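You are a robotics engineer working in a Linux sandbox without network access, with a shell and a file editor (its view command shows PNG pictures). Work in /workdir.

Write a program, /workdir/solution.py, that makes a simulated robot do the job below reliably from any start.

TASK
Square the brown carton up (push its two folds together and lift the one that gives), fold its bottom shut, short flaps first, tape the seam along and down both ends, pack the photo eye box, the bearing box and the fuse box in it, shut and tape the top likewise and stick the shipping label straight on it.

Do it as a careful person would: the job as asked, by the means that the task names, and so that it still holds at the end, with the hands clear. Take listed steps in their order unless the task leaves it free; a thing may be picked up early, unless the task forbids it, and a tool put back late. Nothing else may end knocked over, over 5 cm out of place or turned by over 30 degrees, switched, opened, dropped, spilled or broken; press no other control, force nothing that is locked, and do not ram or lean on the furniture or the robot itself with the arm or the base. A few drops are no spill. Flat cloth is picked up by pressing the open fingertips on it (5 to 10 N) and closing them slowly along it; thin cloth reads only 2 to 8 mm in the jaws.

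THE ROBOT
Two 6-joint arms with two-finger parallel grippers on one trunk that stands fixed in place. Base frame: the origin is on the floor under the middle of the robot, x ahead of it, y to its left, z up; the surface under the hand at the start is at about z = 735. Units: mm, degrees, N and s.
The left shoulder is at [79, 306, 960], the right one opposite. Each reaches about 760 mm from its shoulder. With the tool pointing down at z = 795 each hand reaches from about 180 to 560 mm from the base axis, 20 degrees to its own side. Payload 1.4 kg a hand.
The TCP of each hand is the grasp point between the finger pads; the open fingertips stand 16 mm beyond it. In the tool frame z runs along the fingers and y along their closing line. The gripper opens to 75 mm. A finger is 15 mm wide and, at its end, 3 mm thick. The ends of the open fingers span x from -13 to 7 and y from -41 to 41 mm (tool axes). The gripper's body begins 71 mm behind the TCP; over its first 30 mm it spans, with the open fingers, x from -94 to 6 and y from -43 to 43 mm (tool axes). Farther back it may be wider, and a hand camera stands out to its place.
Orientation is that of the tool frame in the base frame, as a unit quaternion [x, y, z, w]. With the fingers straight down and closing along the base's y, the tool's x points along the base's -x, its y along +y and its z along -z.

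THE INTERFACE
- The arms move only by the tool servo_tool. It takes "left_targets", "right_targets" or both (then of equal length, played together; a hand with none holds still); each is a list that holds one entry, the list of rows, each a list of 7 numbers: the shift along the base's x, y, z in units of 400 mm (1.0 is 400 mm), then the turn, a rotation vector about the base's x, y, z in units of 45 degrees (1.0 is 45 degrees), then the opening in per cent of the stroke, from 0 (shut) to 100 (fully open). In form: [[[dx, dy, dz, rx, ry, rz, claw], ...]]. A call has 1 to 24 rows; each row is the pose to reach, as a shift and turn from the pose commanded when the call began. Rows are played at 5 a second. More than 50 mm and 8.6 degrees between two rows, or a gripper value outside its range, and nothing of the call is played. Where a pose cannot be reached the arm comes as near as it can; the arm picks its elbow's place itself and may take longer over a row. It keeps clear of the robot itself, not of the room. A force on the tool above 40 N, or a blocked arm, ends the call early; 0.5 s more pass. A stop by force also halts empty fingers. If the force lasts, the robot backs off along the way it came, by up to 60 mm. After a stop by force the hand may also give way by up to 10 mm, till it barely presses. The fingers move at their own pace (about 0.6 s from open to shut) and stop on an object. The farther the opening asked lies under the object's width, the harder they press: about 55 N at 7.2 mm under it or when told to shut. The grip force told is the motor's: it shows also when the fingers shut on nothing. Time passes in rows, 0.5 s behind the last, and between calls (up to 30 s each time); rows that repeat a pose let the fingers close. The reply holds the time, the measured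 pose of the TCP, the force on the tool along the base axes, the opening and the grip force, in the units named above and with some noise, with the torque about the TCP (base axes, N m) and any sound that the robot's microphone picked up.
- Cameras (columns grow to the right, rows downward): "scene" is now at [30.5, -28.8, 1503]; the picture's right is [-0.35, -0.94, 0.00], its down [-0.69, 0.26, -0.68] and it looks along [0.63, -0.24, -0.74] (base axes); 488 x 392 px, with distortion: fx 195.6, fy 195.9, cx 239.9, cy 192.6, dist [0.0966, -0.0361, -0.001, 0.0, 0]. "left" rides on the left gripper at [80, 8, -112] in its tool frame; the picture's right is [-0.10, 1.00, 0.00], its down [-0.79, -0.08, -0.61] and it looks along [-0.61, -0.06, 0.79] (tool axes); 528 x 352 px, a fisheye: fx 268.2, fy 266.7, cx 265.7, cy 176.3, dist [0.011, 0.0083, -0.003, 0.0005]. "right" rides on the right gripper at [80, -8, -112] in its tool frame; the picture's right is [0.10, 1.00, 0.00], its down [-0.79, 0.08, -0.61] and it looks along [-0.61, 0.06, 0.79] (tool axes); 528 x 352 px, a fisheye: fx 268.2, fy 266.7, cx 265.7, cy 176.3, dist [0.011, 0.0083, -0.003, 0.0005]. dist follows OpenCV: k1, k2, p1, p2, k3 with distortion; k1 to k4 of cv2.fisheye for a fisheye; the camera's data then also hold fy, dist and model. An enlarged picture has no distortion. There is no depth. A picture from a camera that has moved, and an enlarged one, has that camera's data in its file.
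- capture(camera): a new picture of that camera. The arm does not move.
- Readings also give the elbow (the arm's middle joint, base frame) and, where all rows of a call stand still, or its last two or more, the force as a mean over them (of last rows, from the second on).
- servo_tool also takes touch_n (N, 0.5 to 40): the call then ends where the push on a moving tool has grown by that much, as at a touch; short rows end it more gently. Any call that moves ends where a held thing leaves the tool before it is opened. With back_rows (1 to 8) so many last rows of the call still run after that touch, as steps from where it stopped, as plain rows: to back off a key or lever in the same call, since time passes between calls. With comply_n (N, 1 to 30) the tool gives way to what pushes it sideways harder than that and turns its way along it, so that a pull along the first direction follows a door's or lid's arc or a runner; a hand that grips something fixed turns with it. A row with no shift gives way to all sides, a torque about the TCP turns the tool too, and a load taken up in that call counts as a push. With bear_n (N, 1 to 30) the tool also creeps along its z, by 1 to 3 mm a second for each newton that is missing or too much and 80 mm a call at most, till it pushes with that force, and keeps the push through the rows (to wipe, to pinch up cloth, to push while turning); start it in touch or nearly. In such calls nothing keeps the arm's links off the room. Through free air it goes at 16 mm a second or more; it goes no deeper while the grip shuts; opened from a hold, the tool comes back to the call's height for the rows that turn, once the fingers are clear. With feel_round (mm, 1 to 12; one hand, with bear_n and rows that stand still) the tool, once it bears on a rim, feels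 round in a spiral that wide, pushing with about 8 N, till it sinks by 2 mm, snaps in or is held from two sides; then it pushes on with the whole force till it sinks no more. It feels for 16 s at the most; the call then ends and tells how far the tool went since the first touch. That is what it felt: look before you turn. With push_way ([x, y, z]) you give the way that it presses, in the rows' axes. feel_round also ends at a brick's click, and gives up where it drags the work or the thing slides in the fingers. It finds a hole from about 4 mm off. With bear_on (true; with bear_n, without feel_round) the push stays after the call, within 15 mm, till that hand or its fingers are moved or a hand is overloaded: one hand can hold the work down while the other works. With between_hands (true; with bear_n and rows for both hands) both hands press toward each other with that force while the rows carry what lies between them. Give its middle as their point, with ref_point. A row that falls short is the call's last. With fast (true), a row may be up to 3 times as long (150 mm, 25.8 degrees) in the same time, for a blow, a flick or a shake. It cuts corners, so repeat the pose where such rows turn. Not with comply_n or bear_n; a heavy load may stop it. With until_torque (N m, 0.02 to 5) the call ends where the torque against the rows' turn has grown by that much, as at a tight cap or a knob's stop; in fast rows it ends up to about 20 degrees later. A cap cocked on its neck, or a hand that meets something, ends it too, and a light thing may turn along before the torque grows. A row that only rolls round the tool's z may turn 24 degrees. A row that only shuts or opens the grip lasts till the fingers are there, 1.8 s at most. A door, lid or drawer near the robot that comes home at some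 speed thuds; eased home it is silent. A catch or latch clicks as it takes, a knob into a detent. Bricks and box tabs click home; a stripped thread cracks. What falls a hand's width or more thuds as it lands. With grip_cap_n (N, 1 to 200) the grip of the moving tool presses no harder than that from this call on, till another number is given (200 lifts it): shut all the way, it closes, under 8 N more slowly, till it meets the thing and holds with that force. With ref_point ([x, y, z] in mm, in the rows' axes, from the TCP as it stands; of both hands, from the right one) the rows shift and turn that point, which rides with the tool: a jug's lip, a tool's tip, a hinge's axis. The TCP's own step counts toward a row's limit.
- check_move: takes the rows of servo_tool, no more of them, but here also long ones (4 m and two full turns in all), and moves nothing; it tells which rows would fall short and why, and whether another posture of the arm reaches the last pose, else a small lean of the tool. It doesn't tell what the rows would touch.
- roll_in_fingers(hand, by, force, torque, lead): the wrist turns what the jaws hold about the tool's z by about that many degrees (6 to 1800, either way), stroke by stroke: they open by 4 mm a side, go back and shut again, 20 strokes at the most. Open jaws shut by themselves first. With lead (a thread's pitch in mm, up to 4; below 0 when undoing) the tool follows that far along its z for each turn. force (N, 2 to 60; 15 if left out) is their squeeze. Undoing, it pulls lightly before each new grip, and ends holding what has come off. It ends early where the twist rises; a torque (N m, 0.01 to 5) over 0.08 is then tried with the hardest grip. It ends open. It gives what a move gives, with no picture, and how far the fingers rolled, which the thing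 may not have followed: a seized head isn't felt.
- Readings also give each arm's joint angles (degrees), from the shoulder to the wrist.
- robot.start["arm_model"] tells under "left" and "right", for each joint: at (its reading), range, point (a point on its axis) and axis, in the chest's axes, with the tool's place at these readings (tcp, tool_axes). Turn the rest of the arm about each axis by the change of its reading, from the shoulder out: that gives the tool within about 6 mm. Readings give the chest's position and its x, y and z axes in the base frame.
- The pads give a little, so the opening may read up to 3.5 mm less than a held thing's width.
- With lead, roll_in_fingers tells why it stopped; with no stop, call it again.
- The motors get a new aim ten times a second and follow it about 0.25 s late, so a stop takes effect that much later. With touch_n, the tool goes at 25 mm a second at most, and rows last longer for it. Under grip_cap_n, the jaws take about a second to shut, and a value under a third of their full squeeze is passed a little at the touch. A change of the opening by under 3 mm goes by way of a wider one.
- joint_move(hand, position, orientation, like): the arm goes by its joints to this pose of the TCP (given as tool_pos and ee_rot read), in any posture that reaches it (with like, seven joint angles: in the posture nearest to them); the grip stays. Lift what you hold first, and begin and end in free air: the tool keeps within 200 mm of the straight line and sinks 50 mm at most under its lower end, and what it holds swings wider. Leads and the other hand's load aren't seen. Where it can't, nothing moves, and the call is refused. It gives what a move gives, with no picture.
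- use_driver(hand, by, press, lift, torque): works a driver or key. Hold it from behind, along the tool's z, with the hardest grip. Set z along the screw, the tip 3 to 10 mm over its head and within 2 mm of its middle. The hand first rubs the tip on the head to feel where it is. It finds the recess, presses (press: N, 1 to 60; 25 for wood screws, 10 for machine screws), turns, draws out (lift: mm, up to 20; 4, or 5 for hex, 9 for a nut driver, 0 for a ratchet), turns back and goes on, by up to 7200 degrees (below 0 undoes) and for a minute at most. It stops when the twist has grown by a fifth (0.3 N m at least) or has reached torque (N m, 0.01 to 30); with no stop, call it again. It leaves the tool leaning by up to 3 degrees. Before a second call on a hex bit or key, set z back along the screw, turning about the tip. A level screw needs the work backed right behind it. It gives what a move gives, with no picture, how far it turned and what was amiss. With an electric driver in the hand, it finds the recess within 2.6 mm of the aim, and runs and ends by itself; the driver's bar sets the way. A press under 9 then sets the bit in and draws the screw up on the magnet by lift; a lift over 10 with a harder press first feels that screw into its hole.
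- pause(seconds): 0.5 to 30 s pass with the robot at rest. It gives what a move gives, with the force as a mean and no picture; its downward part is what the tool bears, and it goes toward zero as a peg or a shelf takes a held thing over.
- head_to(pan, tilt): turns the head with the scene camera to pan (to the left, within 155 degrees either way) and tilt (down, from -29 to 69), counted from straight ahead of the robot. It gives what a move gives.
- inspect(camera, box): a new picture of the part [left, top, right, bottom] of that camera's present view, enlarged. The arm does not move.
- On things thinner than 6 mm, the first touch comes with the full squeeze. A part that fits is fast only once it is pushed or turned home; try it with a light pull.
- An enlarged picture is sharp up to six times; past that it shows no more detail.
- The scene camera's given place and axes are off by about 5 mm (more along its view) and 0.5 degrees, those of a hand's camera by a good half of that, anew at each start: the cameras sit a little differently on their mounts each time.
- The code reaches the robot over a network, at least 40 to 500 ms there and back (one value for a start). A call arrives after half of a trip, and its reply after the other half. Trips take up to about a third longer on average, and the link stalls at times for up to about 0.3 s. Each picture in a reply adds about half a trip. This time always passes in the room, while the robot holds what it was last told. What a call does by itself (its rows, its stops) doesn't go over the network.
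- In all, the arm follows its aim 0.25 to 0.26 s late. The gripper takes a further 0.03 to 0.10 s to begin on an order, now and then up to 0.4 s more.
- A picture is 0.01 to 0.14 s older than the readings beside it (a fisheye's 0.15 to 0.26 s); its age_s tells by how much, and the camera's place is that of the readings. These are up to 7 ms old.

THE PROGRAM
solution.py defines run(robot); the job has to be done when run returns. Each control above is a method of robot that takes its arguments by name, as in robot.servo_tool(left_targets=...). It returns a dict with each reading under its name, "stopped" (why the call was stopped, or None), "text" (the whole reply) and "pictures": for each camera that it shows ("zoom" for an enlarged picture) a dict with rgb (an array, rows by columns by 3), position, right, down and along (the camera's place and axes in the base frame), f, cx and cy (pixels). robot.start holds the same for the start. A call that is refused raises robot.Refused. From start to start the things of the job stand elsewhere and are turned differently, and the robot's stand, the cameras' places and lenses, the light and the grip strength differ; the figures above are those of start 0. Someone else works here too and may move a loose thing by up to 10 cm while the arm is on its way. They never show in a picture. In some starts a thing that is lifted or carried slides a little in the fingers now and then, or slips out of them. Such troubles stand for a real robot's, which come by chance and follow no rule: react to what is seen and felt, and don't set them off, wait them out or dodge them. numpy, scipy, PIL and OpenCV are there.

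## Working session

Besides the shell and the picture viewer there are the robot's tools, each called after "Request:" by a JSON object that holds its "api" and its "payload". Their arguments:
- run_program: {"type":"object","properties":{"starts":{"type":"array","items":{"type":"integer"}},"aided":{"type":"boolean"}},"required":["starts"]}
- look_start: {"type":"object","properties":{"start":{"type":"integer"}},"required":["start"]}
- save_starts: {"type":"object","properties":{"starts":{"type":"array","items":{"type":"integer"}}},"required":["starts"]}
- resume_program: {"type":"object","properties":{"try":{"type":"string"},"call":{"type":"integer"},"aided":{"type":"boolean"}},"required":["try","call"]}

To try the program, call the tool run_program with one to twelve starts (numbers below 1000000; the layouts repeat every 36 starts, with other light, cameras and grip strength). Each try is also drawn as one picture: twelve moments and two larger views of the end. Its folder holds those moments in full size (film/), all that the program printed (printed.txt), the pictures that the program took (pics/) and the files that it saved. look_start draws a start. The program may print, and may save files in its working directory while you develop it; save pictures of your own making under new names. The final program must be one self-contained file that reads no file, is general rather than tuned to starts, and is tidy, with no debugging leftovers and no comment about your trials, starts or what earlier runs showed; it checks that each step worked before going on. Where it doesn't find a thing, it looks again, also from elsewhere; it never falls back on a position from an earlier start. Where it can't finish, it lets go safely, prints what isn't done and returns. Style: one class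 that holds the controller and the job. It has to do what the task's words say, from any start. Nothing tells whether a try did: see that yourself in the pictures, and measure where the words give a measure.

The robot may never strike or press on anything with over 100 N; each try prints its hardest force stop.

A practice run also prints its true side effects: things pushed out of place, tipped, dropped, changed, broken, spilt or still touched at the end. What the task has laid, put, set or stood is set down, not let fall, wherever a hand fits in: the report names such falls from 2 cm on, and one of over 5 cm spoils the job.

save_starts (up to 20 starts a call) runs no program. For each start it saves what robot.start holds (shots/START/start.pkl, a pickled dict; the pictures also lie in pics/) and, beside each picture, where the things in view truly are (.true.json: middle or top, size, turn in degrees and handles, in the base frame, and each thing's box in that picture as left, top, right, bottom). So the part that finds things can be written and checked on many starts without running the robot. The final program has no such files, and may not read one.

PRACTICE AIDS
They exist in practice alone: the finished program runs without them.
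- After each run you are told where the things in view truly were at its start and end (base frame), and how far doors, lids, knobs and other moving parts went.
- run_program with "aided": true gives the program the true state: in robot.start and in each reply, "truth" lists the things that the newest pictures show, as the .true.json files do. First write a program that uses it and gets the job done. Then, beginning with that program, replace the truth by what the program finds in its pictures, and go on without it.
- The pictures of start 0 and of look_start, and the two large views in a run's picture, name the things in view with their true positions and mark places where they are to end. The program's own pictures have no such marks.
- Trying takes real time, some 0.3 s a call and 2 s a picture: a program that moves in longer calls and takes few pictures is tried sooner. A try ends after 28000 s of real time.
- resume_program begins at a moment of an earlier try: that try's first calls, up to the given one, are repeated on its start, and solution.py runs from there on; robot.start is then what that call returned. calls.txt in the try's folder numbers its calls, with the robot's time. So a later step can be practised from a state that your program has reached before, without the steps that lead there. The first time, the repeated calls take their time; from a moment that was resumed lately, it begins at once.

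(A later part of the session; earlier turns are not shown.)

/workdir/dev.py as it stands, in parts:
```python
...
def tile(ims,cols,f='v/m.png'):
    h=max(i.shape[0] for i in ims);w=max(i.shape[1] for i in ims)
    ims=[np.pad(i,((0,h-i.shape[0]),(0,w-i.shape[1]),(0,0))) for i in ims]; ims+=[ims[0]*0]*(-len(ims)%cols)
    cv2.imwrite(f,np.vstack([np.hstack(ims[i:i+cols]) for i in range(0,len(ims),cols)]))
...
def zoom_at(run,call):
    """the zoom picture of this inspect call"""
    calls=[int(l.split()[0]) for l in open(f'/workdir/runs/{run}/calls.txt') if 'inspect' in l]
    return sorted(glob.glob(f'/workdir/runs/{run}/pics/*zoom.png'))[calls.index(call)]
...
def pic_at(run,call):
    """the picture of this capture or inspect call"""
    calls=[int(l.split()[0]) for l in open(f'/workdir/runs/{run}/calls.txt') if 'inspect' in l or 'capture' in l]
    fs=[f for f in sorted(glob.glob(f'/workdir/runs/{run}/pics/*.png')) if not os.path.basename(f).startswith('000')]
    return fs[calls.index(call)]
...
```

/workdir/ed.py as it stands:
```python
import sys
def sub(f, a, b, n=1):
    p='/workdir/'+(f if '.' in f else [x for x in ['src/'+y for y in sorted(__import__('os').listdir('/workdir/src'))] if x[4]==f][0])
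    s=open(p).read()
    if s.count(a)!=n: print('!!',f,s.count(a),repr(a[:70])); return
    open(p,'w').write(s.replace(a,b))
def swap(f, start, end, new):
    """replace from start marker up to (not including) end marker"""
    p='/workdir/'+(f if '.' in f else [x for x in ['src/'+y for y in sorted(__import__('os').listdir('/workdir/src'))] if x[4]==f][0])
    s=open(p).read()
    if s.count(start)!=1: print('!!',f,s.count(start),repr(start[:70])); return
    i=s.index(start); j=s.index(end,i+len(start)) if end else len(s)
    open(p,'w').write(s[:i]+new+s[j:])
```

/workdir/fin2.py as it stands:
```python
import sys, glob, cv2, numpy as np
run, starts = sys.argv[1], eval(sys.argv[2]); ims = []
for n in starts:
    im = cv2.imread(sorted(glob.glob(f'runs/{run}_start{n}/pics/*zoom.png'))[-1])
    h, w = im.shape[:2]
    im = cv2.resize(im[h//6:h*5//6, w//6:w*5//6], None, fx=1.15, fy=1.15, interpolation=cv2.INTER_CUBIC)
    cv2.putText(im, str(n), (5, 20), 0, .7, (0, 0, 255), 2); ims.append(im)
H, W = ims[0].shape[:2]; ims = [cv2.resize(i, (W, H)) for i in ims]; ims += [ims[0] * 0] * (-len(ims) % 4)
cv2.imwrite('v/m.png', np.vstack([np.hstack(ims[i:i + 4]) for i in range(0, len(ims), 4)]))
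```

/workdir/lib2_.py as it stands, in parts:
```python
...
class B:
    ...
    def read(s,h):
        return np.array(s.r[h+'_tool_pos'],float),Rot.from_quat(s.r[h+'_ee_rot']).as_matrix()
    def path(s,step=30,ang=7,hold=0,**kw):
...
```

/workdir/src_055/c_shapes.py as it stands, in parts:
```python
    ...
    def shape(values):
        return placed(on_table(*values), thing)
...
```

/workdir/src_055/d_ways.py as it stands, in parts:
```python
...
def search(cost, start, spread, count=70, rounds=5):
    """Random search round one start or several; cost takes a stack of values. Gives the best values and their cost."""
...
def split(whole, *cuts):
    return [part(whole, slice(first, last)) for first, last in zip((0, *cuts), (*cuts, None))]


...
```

View /workdir/v/m.png

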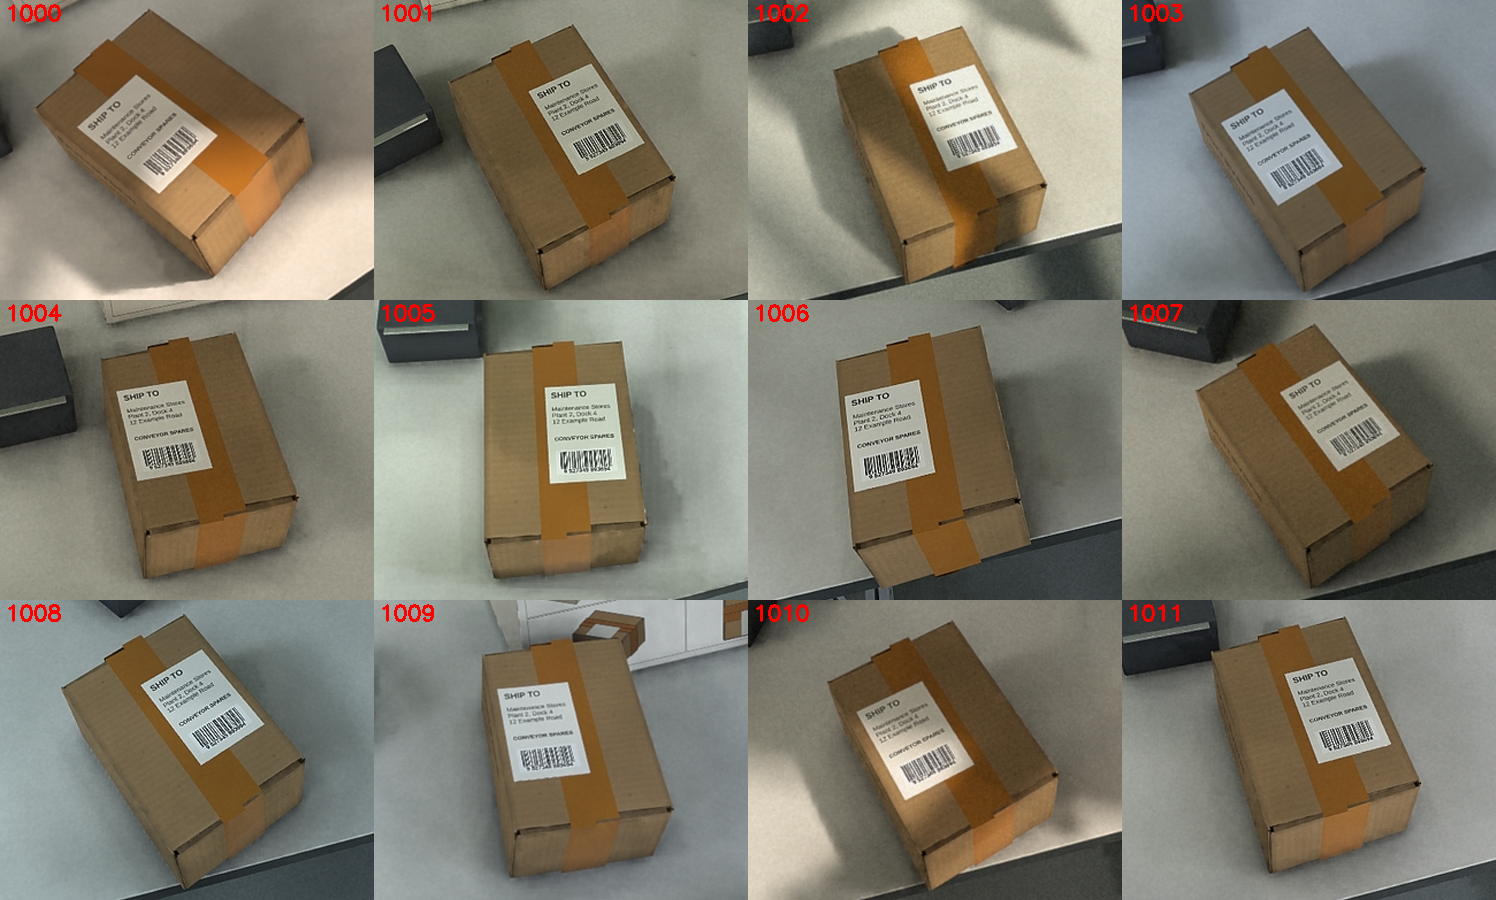

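```bash
cd /workdir && cat > fin3.py <<'E'
from dev import *
run, starts = sys.argv[1], eval(sys.argv[2])
# contact sheet of the carton's zooms in one try
n = starts[0]; fs = sorted(glob.glob(f'runs/{run}_start{n}/pics/*.png'))
print([os.path.basename(f)[:-4] for f in fs if 'zoom' in f][12:])
E
python fin3.py 055 "[1004]"; cat runs/055_start1004/pics/$(ls runs/055_start1004/pics | grep zoom.json | tail -1) | head -c 700; ls runs/055_start1004/film
```

```text
['088_zoom', '089_zoom', '091_zoom', '093_zoom', '094_zoom', '114_zoom', '115_zoom', '116_zoom', '135_zoom', '136_zoom', '137_zoom', '157_zoom', '158_zoom', '159_zoom', '160_zoom', '180_zoom', '188_zoom', '207_zoom', '208_zoom', '220_zoom', '221_zoom', '232_zoom', '233_zoom', '235_zoom', '238_zoom', '239_zoom', '240_zoom', '258_zoom', '269_zoom', '279_zoom', '331_zoom', '332_zoom', '343_zoom', '344_zoom', '355_zoom', '356_zoom', '357_zoom', '358_zoom', '359_zoom', '377_zoom', '378_zoom', '379_zoom', '395_zoom', '396_zoom', '414_zoom', '422_zoom', '437_zoom', '438_zoom', '440_zoom', '450_zoom', '459_zoom', '498_zoom', '516_zoom', '521_zoom', '522_zoom', '523_zoom', '532_zoom', '569_zoom', '587_zoom', '592_zoom', '593_zoom', '594_zoom', '603_zoom', '654_zoom', '655_zoom', '656_zoom', '673_zoom', '674_zoom', '680_zoom']
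{"position": [24.6, -19.0, 1491.5], "right": [-0.2596, -0.9657, 0.0], "down": [-0.8002, 0.2151, -0.5599], "along": [0.5407, -0.1454, -0.8286], "f": 665.1, "cx": 202.3, "cy": 193.1, "age_s": 0.112}00_0s.png
01_45s.png
02_101s.png
03_159s.png
04_274s.png
05_447s.png
06_623s.png
07_812s.png
08_1003s.png
09_1242s.png
10_1437s.png
11_1692s.png
```

```bash
cd /workdir && cat > fin3.py <<'E'
from dev import *
run, starts = sys.argv[1], eval(sys.argv[2]); A, B = [], []
for n in starts:
    r = f'{run}_start{n}'; rows = [l.split() for l in open(f'runs/{r}/calls.txt')]
    t = [float(x[1]) for x in rows]; dur = np.diff([0] + t)
    P = [(int(x[0]), round(d)) for x, d in zip(rows, dur) if x[3] == 'pause' and d > 5]
    insp = [int(x[0]) for x in rows if x[3] == 'inspect']
    shorts = [c for c, d in P if d == 7]; longs = [c for c, d in P if d == 8]
    print(n, P)
    top_short = min(c for c in shorts if c > longs[0] + 60)
    def crop(c, tag):
        im = cv2.imread(zoom_at(r, c)); h, w = im.shape[:2]
        im = cv2.resize(im[h//8:h*7//8, w//8:w*7//8], (366, 294)); cv2.putText(im, f'{n} {tag} {c}', (5, 20), 0, .6, (0, 0, 255), 2); return im
    A.append(crop(min(c for c in insp if c > longs[0]), 'bottom'))
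    B.append(crop(max(c for c in insp if c < top_short), 'packed'))
tile(A, 4, 'v/m.png'); tile(B, 4, 'v/m2.png')
E
python fin3.py 055 "range(1000,1012)"
```

```text
1000 [(130, 18), (152, 8), (173, 9), (321, 8), (342, 9)]Traceback (most recent call last):
  File "/workdir/fin3.py", line 10, in <module>
    top_short = min(c for c in shorts if c > longs[0] + 60)
ValueError: min() iterable argument is empty
```

View /workdir/v/m.png

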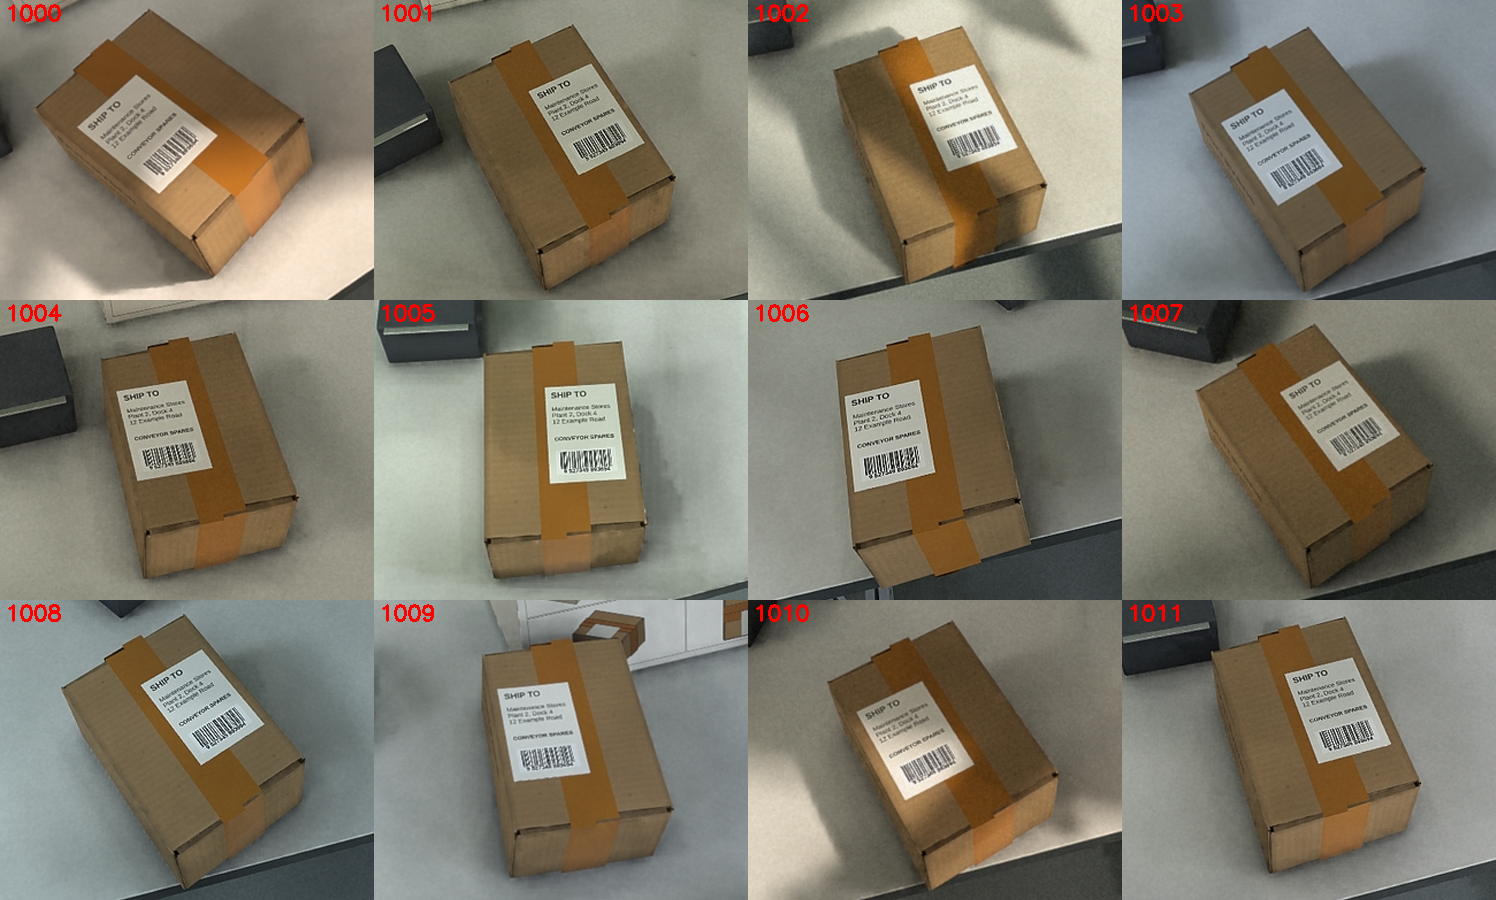

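View /workdir/v/m2.png

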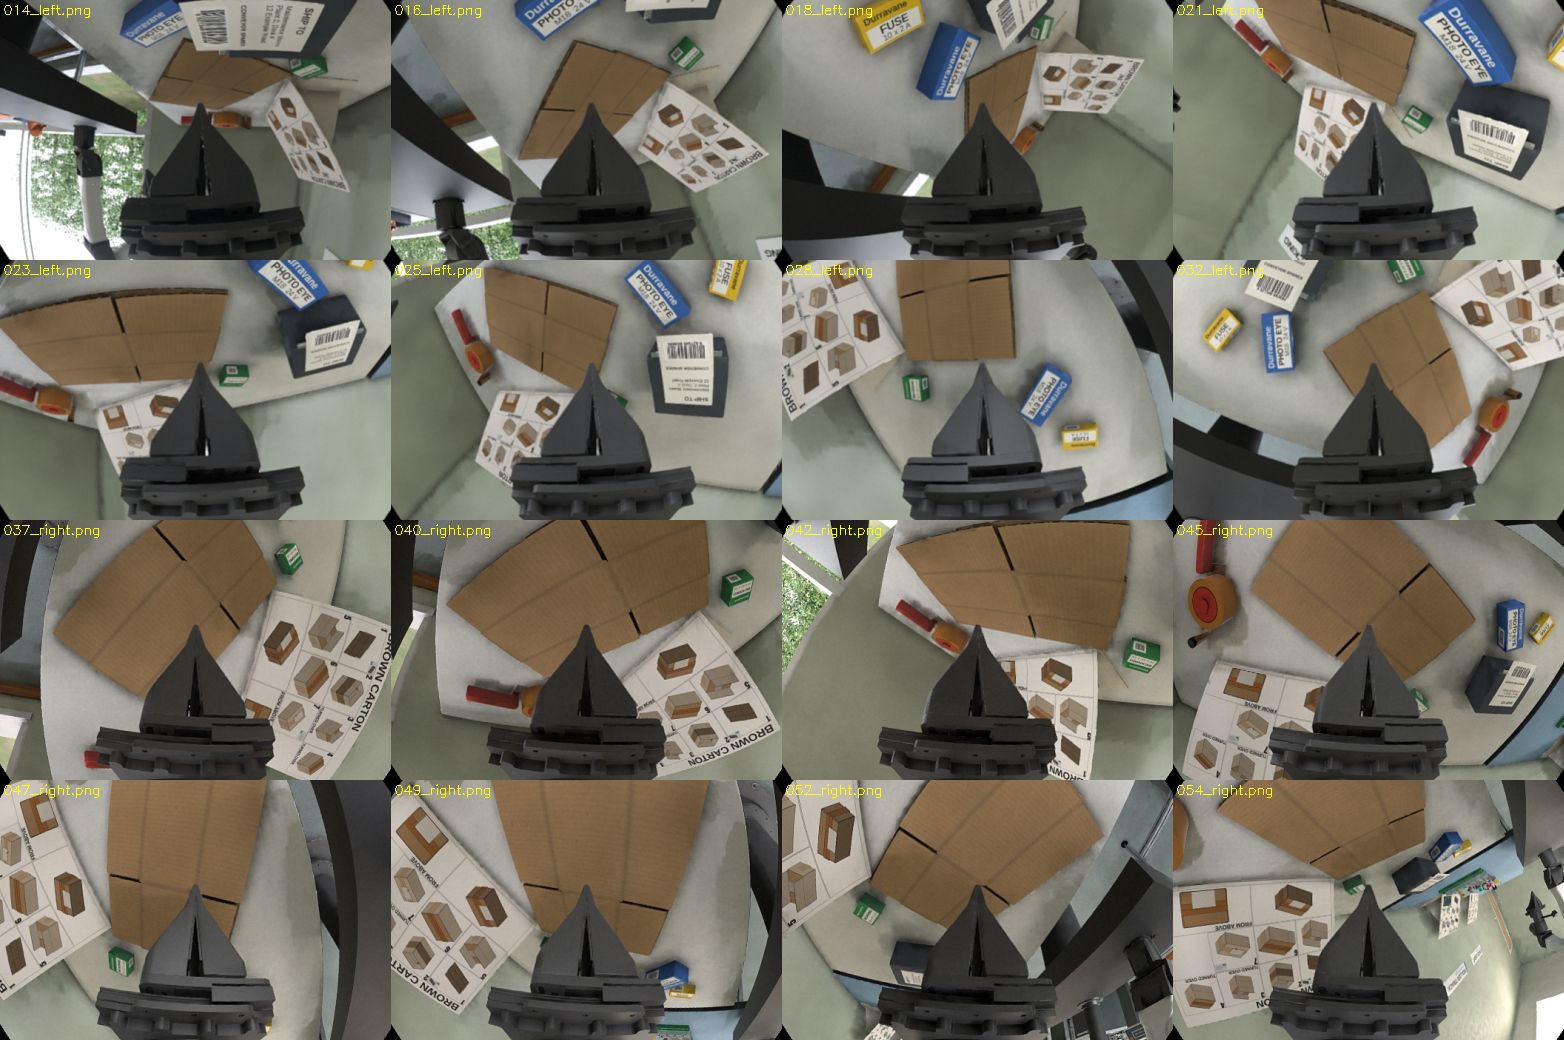

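```bash
cd /workdir && python - <<'E'
from ed import *
sub('fin3.py', "P = [(int(x[0]), round(d)) for", "P = [(int(x[0]), round(d, 1)) for")
sub('fin3.py', "shorts = [c for c, d in P if d == 7]; longs = [c for c, d in P if d == 8]", "low = min(d for c, d in P); shorts = [c for c, d in P if d < low + .6]; longs = [c for c, d in P if low + .6 <= d < 12]")
E
rm v/m.png v/m2.png; python fin3.py 055 "range(1000,1012)"; ls v
```

```text
1000 [(130, np.float64(17.9)), (152, np.float64(7.9)), (173, np.float64(8.9)), (321, np.float64(7.9)), (342, np.float64(8.9))]
1001 [(151, np.float64(17.6)), (178, np.float64(7.6)), (197, np.float64(8.6)), (352, np.float64(7.6)), (381, np.float64(8.6))]
1002 [(112, np.float64(17.7)), (133, np.float64(7.6)), (161, np.float64(8.6)), (368, np.float64(7.7)), (397, np.float64(8.7))]
1003 [(114, np.float64(17.6)), (140, np.float64(7.6)), (170, np.float64(8.7)), (322, np.float64(7.6)), (353, np.float64(8.6))]
1004 [(167, np.float64(17.9)), (189, np.float64(7.9)), (239, np.float64(8.8)), (379, np.float64(7.9)), (410, np.float64(8.8)), (480, np.float64(8.9)), (548, np.float64(8.8))]
1005 [(151, np.float64(17.5)), (173, np.float64(7.5)), (202, np.float64(8.5)), (378, np.float64(7.6)), (406, np.float64(8.6))]
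1006 [(131, np.float64(17.7)), (154, np.float64(7.7)), (184, np.float64(8.6)), (390, np.float64(7.7)), (421, np.float64(8.6))]
1007 [(135, np.float64(17.5)), (157, np.float64(7.5)), (192, np.float64(8.6)), (346, np.float64(7.6)), (377, np.float64(8.6))]
1008 [(168, np.float64(17.7)), (188, np.float64(7.7)), (208, np.float64(8.7)), (413, np.float64(7.6)), (444, np.float64(8.6))]
1009 [(152, np.float64(17.7)), (162, np.float64(17.6)), (187, np.float64(7.6)), (207, np.float64(8.6)), (343, np.float64(7.6)), (365, np.float64(8.6))]
1010 [(106, np.float64(17.6)), (137, np.float64(7.5)), (165, np.float64(8.5)), (337, np.float64(7.5)), (366, np.float64(8.5))]
1011 [(150, np.float64(17.7)), (178, np.float64(7.7)), (219, np.float64(8.6)), (372, np.float64(7.6)), (403, np.float64(8.7)), (433, np.float64(8.6))]
a.png
body.pkl
m.png
m2.png
```

View /workdir/v/m.png

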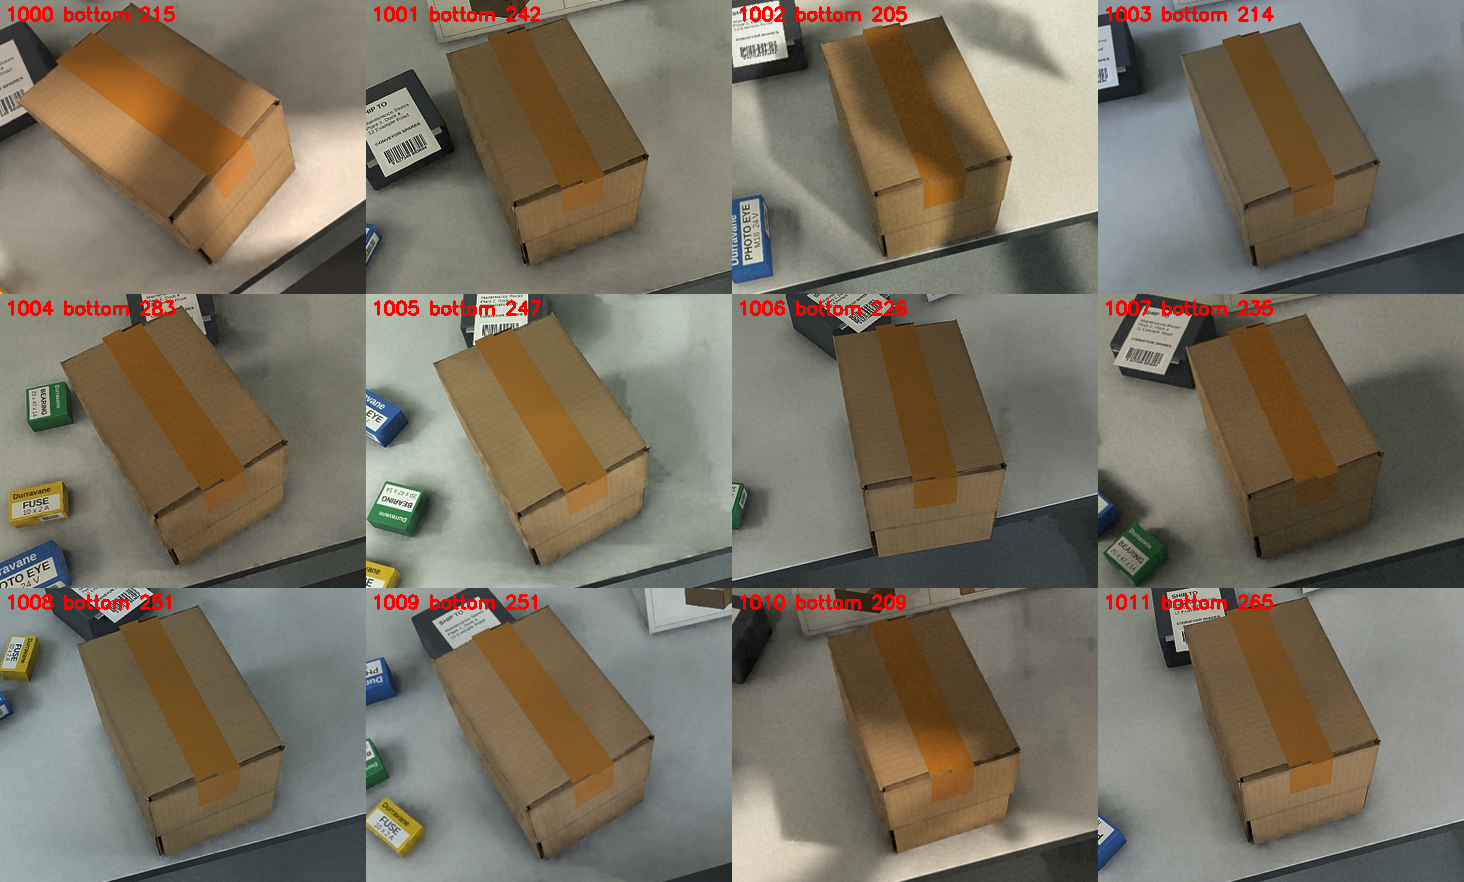

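View /workdir/v/m2.png

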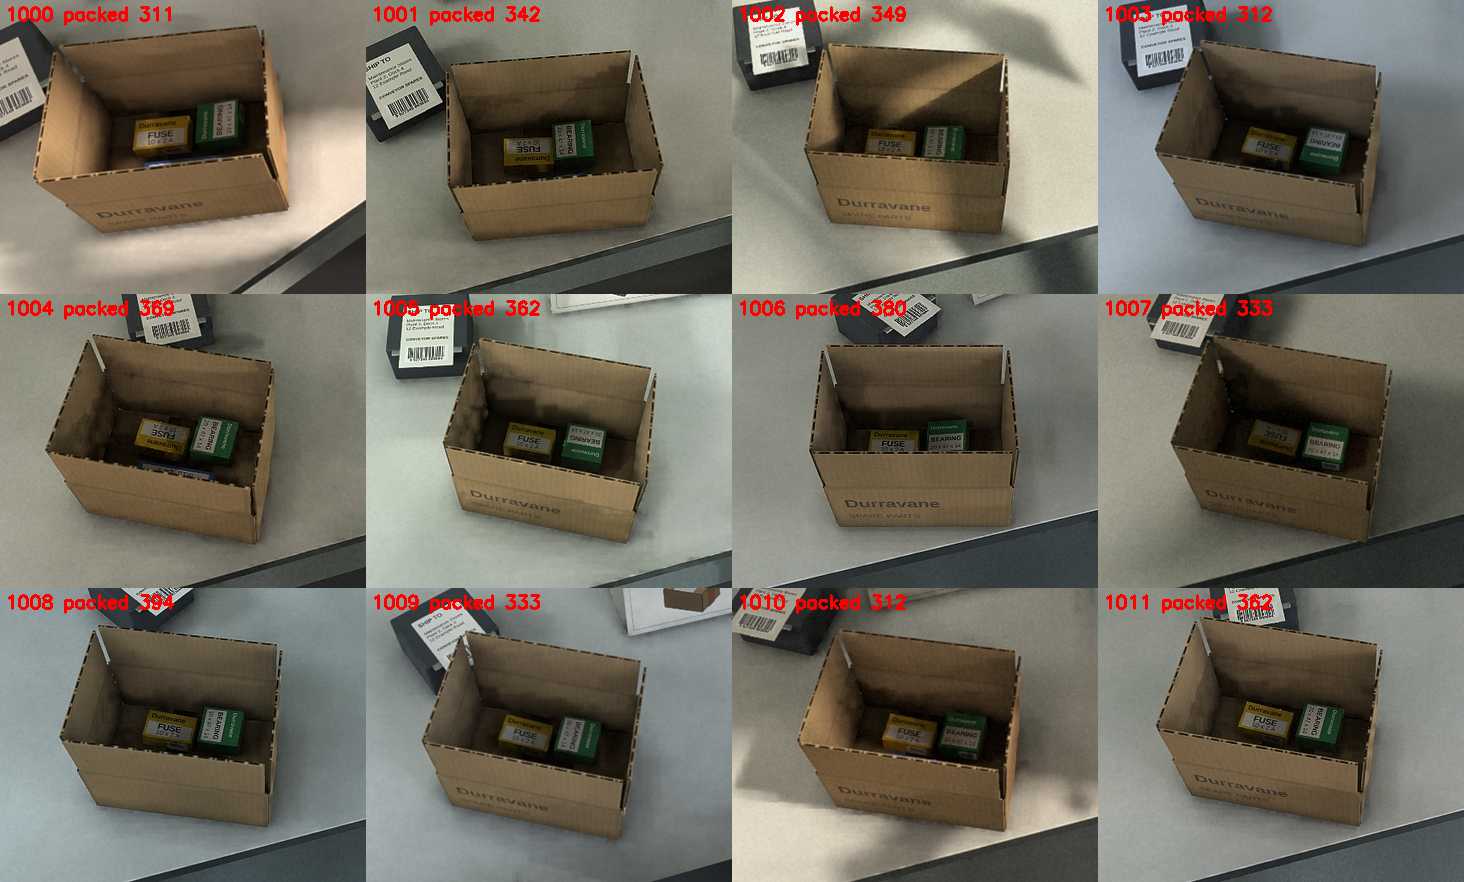

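```bash
cd /workdir && cat > fin4.py <<'E'
from dev import *
def show(r, a, b):
    out = []
    for l in open(f'runs/{r}/calls.txt'):
        x = l.split()
        if a <= int(x[0]) <= b and x[3] in ('inspect', 'capture'):
            im = cv2.resize(cv2.imread(pic_at(r, int(x[0]))), (300, 230)); cv2.putText(im, f'{r[-4:]} {x[0]}', (5, 20), 0, .6, (0, 0, 255), 2); out.append(im)
    return out
def calls(r, a, b):
    rows = [l.split() for l in open(f'runs/{r}/calls.txt')]; t = [float(x[1]) for x in rows]; d = np.diff([0] + t)
    print(r, ' '.join(f"{x[0]}{x[3][0].upper() if x[3] != 'servo_tool' else ''}:{e:.0f}" for x, e in zip(rows, d) if a <= int(x[0]) <= b))
ims = []
for r, a, b in eval(sys.argv[1]):
    ims += show(r, a, b); calls(r, a, b)
tile(ims, 5)
E
python fin4.py "[('055_start1004',400,596),('055_start1011',400,480)]"
```

```text
055_start1004 400:4 401:4 402:6 403:3 404I:0 405:8 406:1 407:2 408:6 409:1 410P:9 411:6 412:4 413:2 414:5 415:1 416P:1 417C:0 418:3 419:1 420:1 421:2 422C:0 423:3 424:6 425:4 426:2 427P:1 428C:0 429:6 430:4 431:1 432P:2 433C:0 434:3 435:1 436:1 437:4 438:2 439:2 440:6 441I:0 442:5 443:1 444P:1 445C:0 446:3 447:2 448C:0 449:3 450J:1 451J:1 452:2 453:2 454:6 455:2 456:6 457:2 458I:0 459:3 460:3 461H:1 462C:0 463I:1 464I:0 465I:1 466:8 467:5 468:2 469:3 470:4 471:4 472:6 473:3 474I:0 475:8 476:1 477:2 478:6 479:1 480P:9 481:6 482:4 483:2 484:5 485:2 486P:1 487C:0 488:3 489:2 490C:0 491:3 492:6 493:4 494:2 495P:1 496C:0 497:6 498:4 499:1 500P:1 501C:0 502:2 503:1 504:1 505:1 506:4 507:2 508:2 509:5 510I:0 511:5 512:1 513P:1 514C:0 515:3 516:2 517C:0 518:3 519J:1 520J:1 521:2 522:2 523:6 524:2 525:6 526:2 527I:0 528:3 529:3 530H:1 531C:1 532I:1 533I:0 534I:1 535:8 536:6 537:2 538:3 539:4 540:3 541:6 542:4 543I:0 544:8 545:1 546:2 547:6 548P:9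 549:6 550:3 551:2 552:5 553:1 554P:1 555C:0 556:3 557:2 558C:0 559:3 560:6 561:3 562:2 563P:1 564C:0 565:2 566:1 567:3 568:3 569:3 570:6 571:2 572:6 573:3 574:2 575:2 576:2 577:4 578:6 579:2 580:6 581:2 582:1 583P:1 584C:0 585:1 586:1 587:1 588:4 589:2 590:2 591:3 592I:0 593I:1 594I:1 595:8 596:1
055_start1011 400:2 401:6 402:1 403P:9 404:5 405:3 406:2 407:4 408:1 409P:1 410C:0 411:3 412:1 413:1 414:1 415:1 416:1 417:1 418:1 419J:1 420J:1 421:2 422:2 423:6 424:2 425:4 426I:0 427:3 428I:0 429:8 430:2 431:2 432:5 433P:9 434:6 435:3 436:2 437:4 438:1 439P:1 440C:0 441:2 442:1 443:1 444:2 445C:0 446:3 447:6 448:2 449:2 450P:1 451C:0 452:1 453:3 454:3 455:3 456:5 457:1 458:6 459:3 460:2 461:2 462:2 463:4 464:6 465:1 466:6 467:2 468:1 469P:1 470C:0 471:1 472:1 473:1 474:4 475:2 476:2 477:4 478I:0 479:3 480I:0
```

View /workdir/v/m.png

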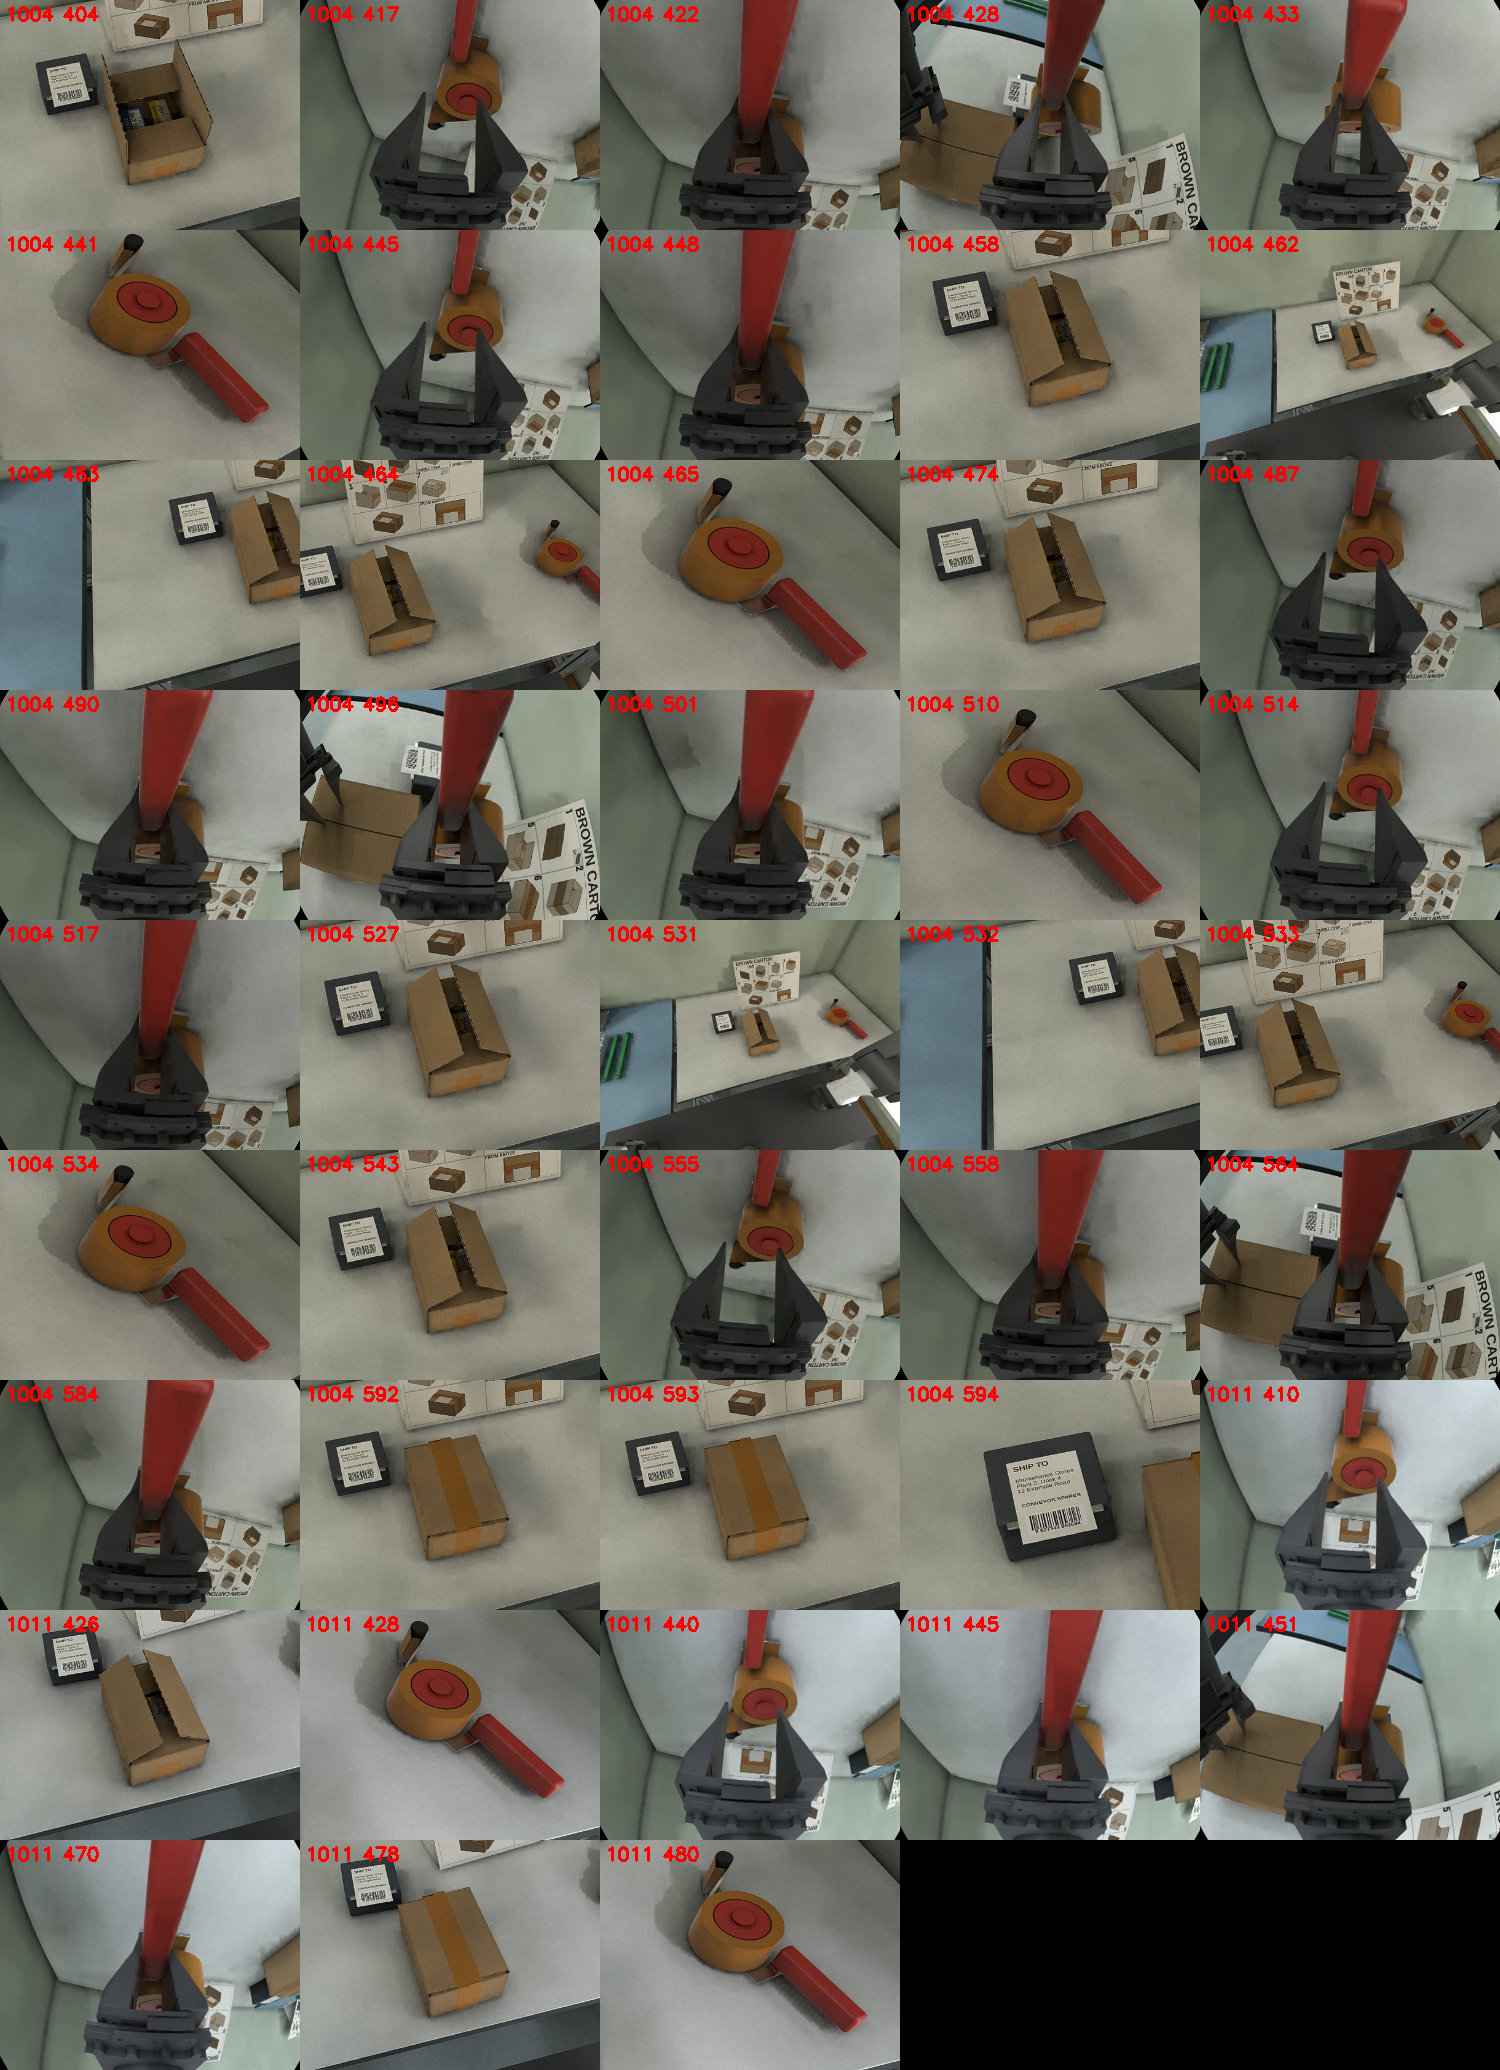

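```bash
cd /workdir; cat > gs.py <<'E'
import glob, re, sys
for f in sorted(glob.glob(f'runs/{sys.argv[1]}_start*/log.txt')):
    L = open(f).read().split('\n')
    for i, l in enumerate(L):
        if 'gun grip' in l:
            nxt = L[i + 1:i + 30]
            k = next((j for j, x in enumerate(nxt) if 'confirm' in x), None)
            if k is None or k > 4 or any('gun grip' in x for x in nxt[:k]): continue
            seq = []
            for x in nxt[k:]:
                seq.append(x[15:].strip())
                if 'gun_seat' in x or 'let_go' in x: break
            g = re.search(r'grip \[(.*?)\] tilt (\S+) cost (\S+)', l)
            fol = [re.search(r'r \[(.*?)\] e\[(.*?)\].* w(\d+)', x) for x in seq if x.startswith('r [')]
            sq = lambda s: ','.join(s.split())
            shut = next((m for m in fol if int(m[3]) < 45), None)
            print(f[5:-8].replace('_start', ':'), l[:4], 'x%s t%s c%s' % (round(float(g[1].split()[0])), g[2], g[3]), 'at', sq(fol[0][1]) if fol else '', 'conf', sq(seq[0][10:-1]), 'e', sq(fol[0][2]) if fol else '', '| shut', shut and sq(shut[2]), shut and shut[3], 'TRIM' * any('trim' in x for x in seq), '|', sq(seq[-1])[9:60])
E
python gs.py '05[34]' | cut -c1-170
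```

```text
053:129  177 x-37 t21 c0.0 at  conf 0.4,-2.2,-0.5 e  | shut None None  | ,True,[-1.3,0.,0.8,0.,-6.,0.,]
053:129  244 x-37 t21 c0.0 at  conf 0.5,-0.9,-0.4 e  | shut None None  | ,True,[-1.,0.,0.9,0.,-5.,0.,]
053:129  290 x-37 t21 c0.0 at  conf -0.1,-1.2,-0.4 e  | shut None None  | ,True,[,0.,0.,-0.,0.,-0.,0.]
053:129  337 x-37 t21 c0.0 at  conf 1.,-1.,-0.4 e  | shut None None  | ,True,[-0.1,0.,1.8,0.,-3.,0.,]
053:129  383 x-37 t21 c0.0 at  conf 1.2,-1.1,-0.4 e  | shut None None  | ,True,[0.,0.,0.,0.,0.,0.]
053:129  428 x-37 t21 c0.0 at  conf 0.6,-1.1,-0.4 e  | shut None None  | ,True,[,0.,0.,-0.,0.,0.,0.]
053:132  187 x-37 t21 c0.0 at  conf -2.4,0.4,-0.2 e  | shut None None  | ,True,[,0.,0.,-0.,0.,0.,0.]
053:132  351 x-37 t21 c0.0 at  conf -2.3,-0.,-0.2 e  | shut None None  | ,True,[,0.,0.,0.,0.,-0.,0.]
053:28  188 x-37 t21 c0.0 at  conf 0.4,-2.1,-0.3 e  | shut None None  | ,True,[-0.,0.,-0.,0.,0.,0.]
053:28  384 x-37 t21 c0.0 at  conf -1.2,-9.5,0. e  | shut None None  | ,True,[,0.,0.,-0.,0.,0.,0.]
053:28  475 x-37 t21 c0.0 at  conf -0.7,-8.5,0. e  | shut None None  | ,True,[,0.,0.,-0.,0.,0.,0.]
053:28  531 x-37 t21 c0.0 at  conf -1.1,-8.6,0. e  | shut None None  | ,True,[,0.,0.,-0.,0.,-0.,0.]
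053:28  594 x-37 t21 c0.0 at  conf -0.7,-8.3,0.3 e  | shut None None  | ,True,[0.,0.,0.,0.,0.,0.]
053:29  193 x-37 t21 c0.1 at  conf -0.2,-2.4,-0. e  | shut None None TRIM | ,False,[,-7.3,0.,-8.1,0.,-16.,0.,]
053:30  192 x-37 t21 c2.1 at  conf -0.3,-3.5,-0.3 e  | shut None None  | ,True,[,0.,0.,-0.,0.,-0.,0.]
053:30  428 x-37 t21 c2.1 at  conf -0.3,-3.2,-0.3 e  | shut None None  | ,True,[,0.,0.,0.,0.,-0.,0.]
053:31  186 x-37 t21 c0.0 at  conf -3.8,-2.1,0.1 e  | shut None None TRIM | ,True,[0.,0.,0.,0.,0.,0.]
053:31  370 x-37 t21 c0.0 at  conf -3.3,-1.6,0.2 e  | shut None None  | ,True,[,0.,0.,-0.,0.,0.,0.]
053:33  172 x-37 t21 c2.1 at  conf -2.,-0.7,-0.2 e  | shut None None  | ,True,[,0.1,0.,0.9,0.,-1.,0.,]
053:33  352 x-37 t21 c2.1 at  conf -1.2,-0.6,-0.1 e  | shut None None  | ,True,[,0.,0.,-0.,0.,0.,0.]
053:34  220 x-34 t33 c5.3 at  conf -0.4,-3.7,-0.1 e  | shut None None  | ,True,[,0.,0.,-0.,0.,0.,0.]
053:34  806 x-36 t27 c4.7 at  conf -0.5,-3.8,-0. e  | shut None None  | ,True,[-0.,0.,-0.,0.,-0.,0.]
053:35  167 x-34 t33 c161.4 at  conf 1.8,-0.3,-0.1 e  | shut None None  | ,[,468.,-620.,747.],e[-0.,0.,3.],F[0.,0.,0.],w22
053:35  197 x-37 t21 c0.1 at  conf -1.2,-0.9,-0.2 e  | shut None None  | ,True,[0.,0.,0.,0.,0.,0.]
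053:35  398 x-37 t21 c0.0 at  conf -1.1,-0.5,-0.2 e  | shut None None  | ,True,[,0.,0.,-0.,0.,-0.,0.]
053:73  186 x-37 t21 c0.0 at  conf 0.3,-1.3,-0.3 e  | shut None None  | ,True,[-0.,0.,-0.,0.,0.,0.]
053:73  386 x-37 t21 c0.0 at  conf -0.6,-1.3,-0.3 e  | shut None None TRIM | ,True,[-0.,0.,0.,0.,-0.,0.]
053:76  200 x-51 t33 c533.2 at  conf 0.1,-1.9,0. e  | shut None None  | ,[468.,-34.,967.],e[0.,1.,4.],F[0.,0.,0.],w0,|,r,[,
053:76  241 x-37 t21 c0.0 at  conf -1.9,-1.9,-0.3 e  | shut None None TRIM | ,True,[,0.,0.,-0.,0.,0.,0.]
053:76  648 x-37 t21 c0.1 at  conf -1.5,-1.7,-0.2 e  | shut None None  | ,True,[,0.,0.,-0.,0.,0.,0.]
053:80  214 x-37 t21 c0.0 at  conf 1.8,-1.8,-0.1 e  | shut None None  | ,True,[-1.3,0.,0.8,0.,-6.,0.,]
054:129  237 x-37 t21 c0.0 at  conf -0.9,-2.3,-0.5 e  | shut None None  | ,True,[-0.,0.,0.,0.,0.,0.]
054:129  483 x-37 t21 c0.0 at  conf -0.9,-2.8,-0.7 e  | shut None None  | ,True,[-0.8,0.,0.9,0.,-4.,0.,]
054:144  218 x-37 t21 c0.0 at  conf -2.,-0.5,-0.5 e  | shut None None  | ,True,[0.,0.,0.,0.,0.,0.]
054:144  458 x-37 t21 c0.0 at  conf -2.2,-0.4,-0.4 e  | shut None None  | ,True,[,0.,0.,-0.,0.,0.,0.]
054:149  175 x-37 t21 c0.0 at  conf -0.5,-0.4,-0.3 e  | shut None None  | ,True,[,0.,0.,-0.,0.,-0.,0.]
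054:149  343 x-37 t21 c0.0 at  conf -0.1,-0.1,-0.1 e  | shut None None  | ,True,[0.,0.,0.,0.,0.,0.]
054:153  175 x-37 t21 c0.0 at  conf 0.3,-2.1,-0.4 e  | shut None None TRIM | ,True,[,0.,0.,0.,0.,-0.,0.]
054:153  354 x-37 t21 c0.0 at  conf 0.4,-2.5,-0.5 e  | shut None None  | ,True,[-0.5,0.,0.9,0.,-3.,0.,]
054:158  156 x-37 t21 c0.0 at  conf -1.4,-2.2,-0.2 e  | shut None None  | ,True,[0.,0.,0.,0.,0.,0.]
054:158  317 x-37 t21 c0.0 at  conf -1.6,-2.6,-0.3 e  | shut None None  | ,True,[,0.,0.,-0.,0.,-0.,0.]
054:163  246 x-37 t21 c0.0 at  conf 3.,-2.,0.4 e  | shut None None  | ,True,[,0.,0.,-0.,0.,0.,0.]
054:163  484 x-37 t21 c0.0 at  conf 3.5,-1.9,0.5 e  | shut None None TRIM | ,True,[0.,0.,0.,0.,0.,0.]
054:167  201 x-37 t21 c0.0 at  conf -0.4,-1.9,-0.2 e  | shut None None TRIM | ,True,[0.,0.,0.,0.,0.,0.]
054:167  384 x-37 t21 c0.0 at  conf -0.7,-1.1,-0.2 e  | shut None None  | ,True,[,0.,0.,-0.,0.,0.,0.]
054:26  220 x-37 t21 c0.6 at  conf 1.7,-1.,-0.2 e  | shut None None  | ,True,[-0.,0.,-0.,0.,-0.,0.]
054:26  435 x-37 t21 c1.0 at  conf 2.2,-0.7,0. e  | shut None None  | ,True,[,0.,0.,-0.,0.,0.,0.]
054:28  176 x-37 t21 c0.0 at  conf -0.2,-2.8,-0.4 e  | shut None None  | ,True,[,0.,0.,-0.,0.,0.,0.]
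054:28  351 x-37 t21 c0.0 at  conf -0.3,-3.1,-0.4 e  | shut None None TRIM | ,True,[0.,0.,0.,0.,0.,0.]
054:29  200 x-37 t21 c0.1 at  conf -0.4,-2.4,0.1 e  | shut None None  | ntimeError:,stopped,in,row,10,(right,hand):,the,hel
054:29  232 x-37 t21 c0.4 at  conf -0.6,-2.7,-0.1 e  | shut None None TRIM | ,True,[-0.8,0.,-0.,0.,-3.,0.,]
054:29  463 x-37 t21 c0.1 at  conf -0.,-3.,-0. e  | shut None None  | ,True,[-0.,0.,0.,0.,0.,0.]
054:34  219 x-34 t33 c5.3 at  conf -0.4,-4.,-0.1 e  | shut None None  | ,True,[,0.,0.,-0.,0.,-0.,0.]
054:34  496 x-36 t27 c5.1 at  conf -0.4,-4.2,0. e  | shut None None  | ,True,[,0.,0.,0.,0.,-0.,0.]
054:80  258 x-37 t21 c0.0 at  conf 2.4,-1.4,-0.1 e  | shut None None  | ,False,[,-7.3,0.,-8.1,0.,-16.,0.,]
054:80  284 x-37 t21 c0.0 at  conf 3.5,-0.6,0.1 e  | shut None None  | ,True,[-0.5,0.,0.9,0.,-3.,0.,]
054:80  465 x-37 t21 c0.0 at  conf 2.9,-1.2,-0.1 e  | shut None None  | ,True,[0.,0.,0.,0.,0.,0.]
```

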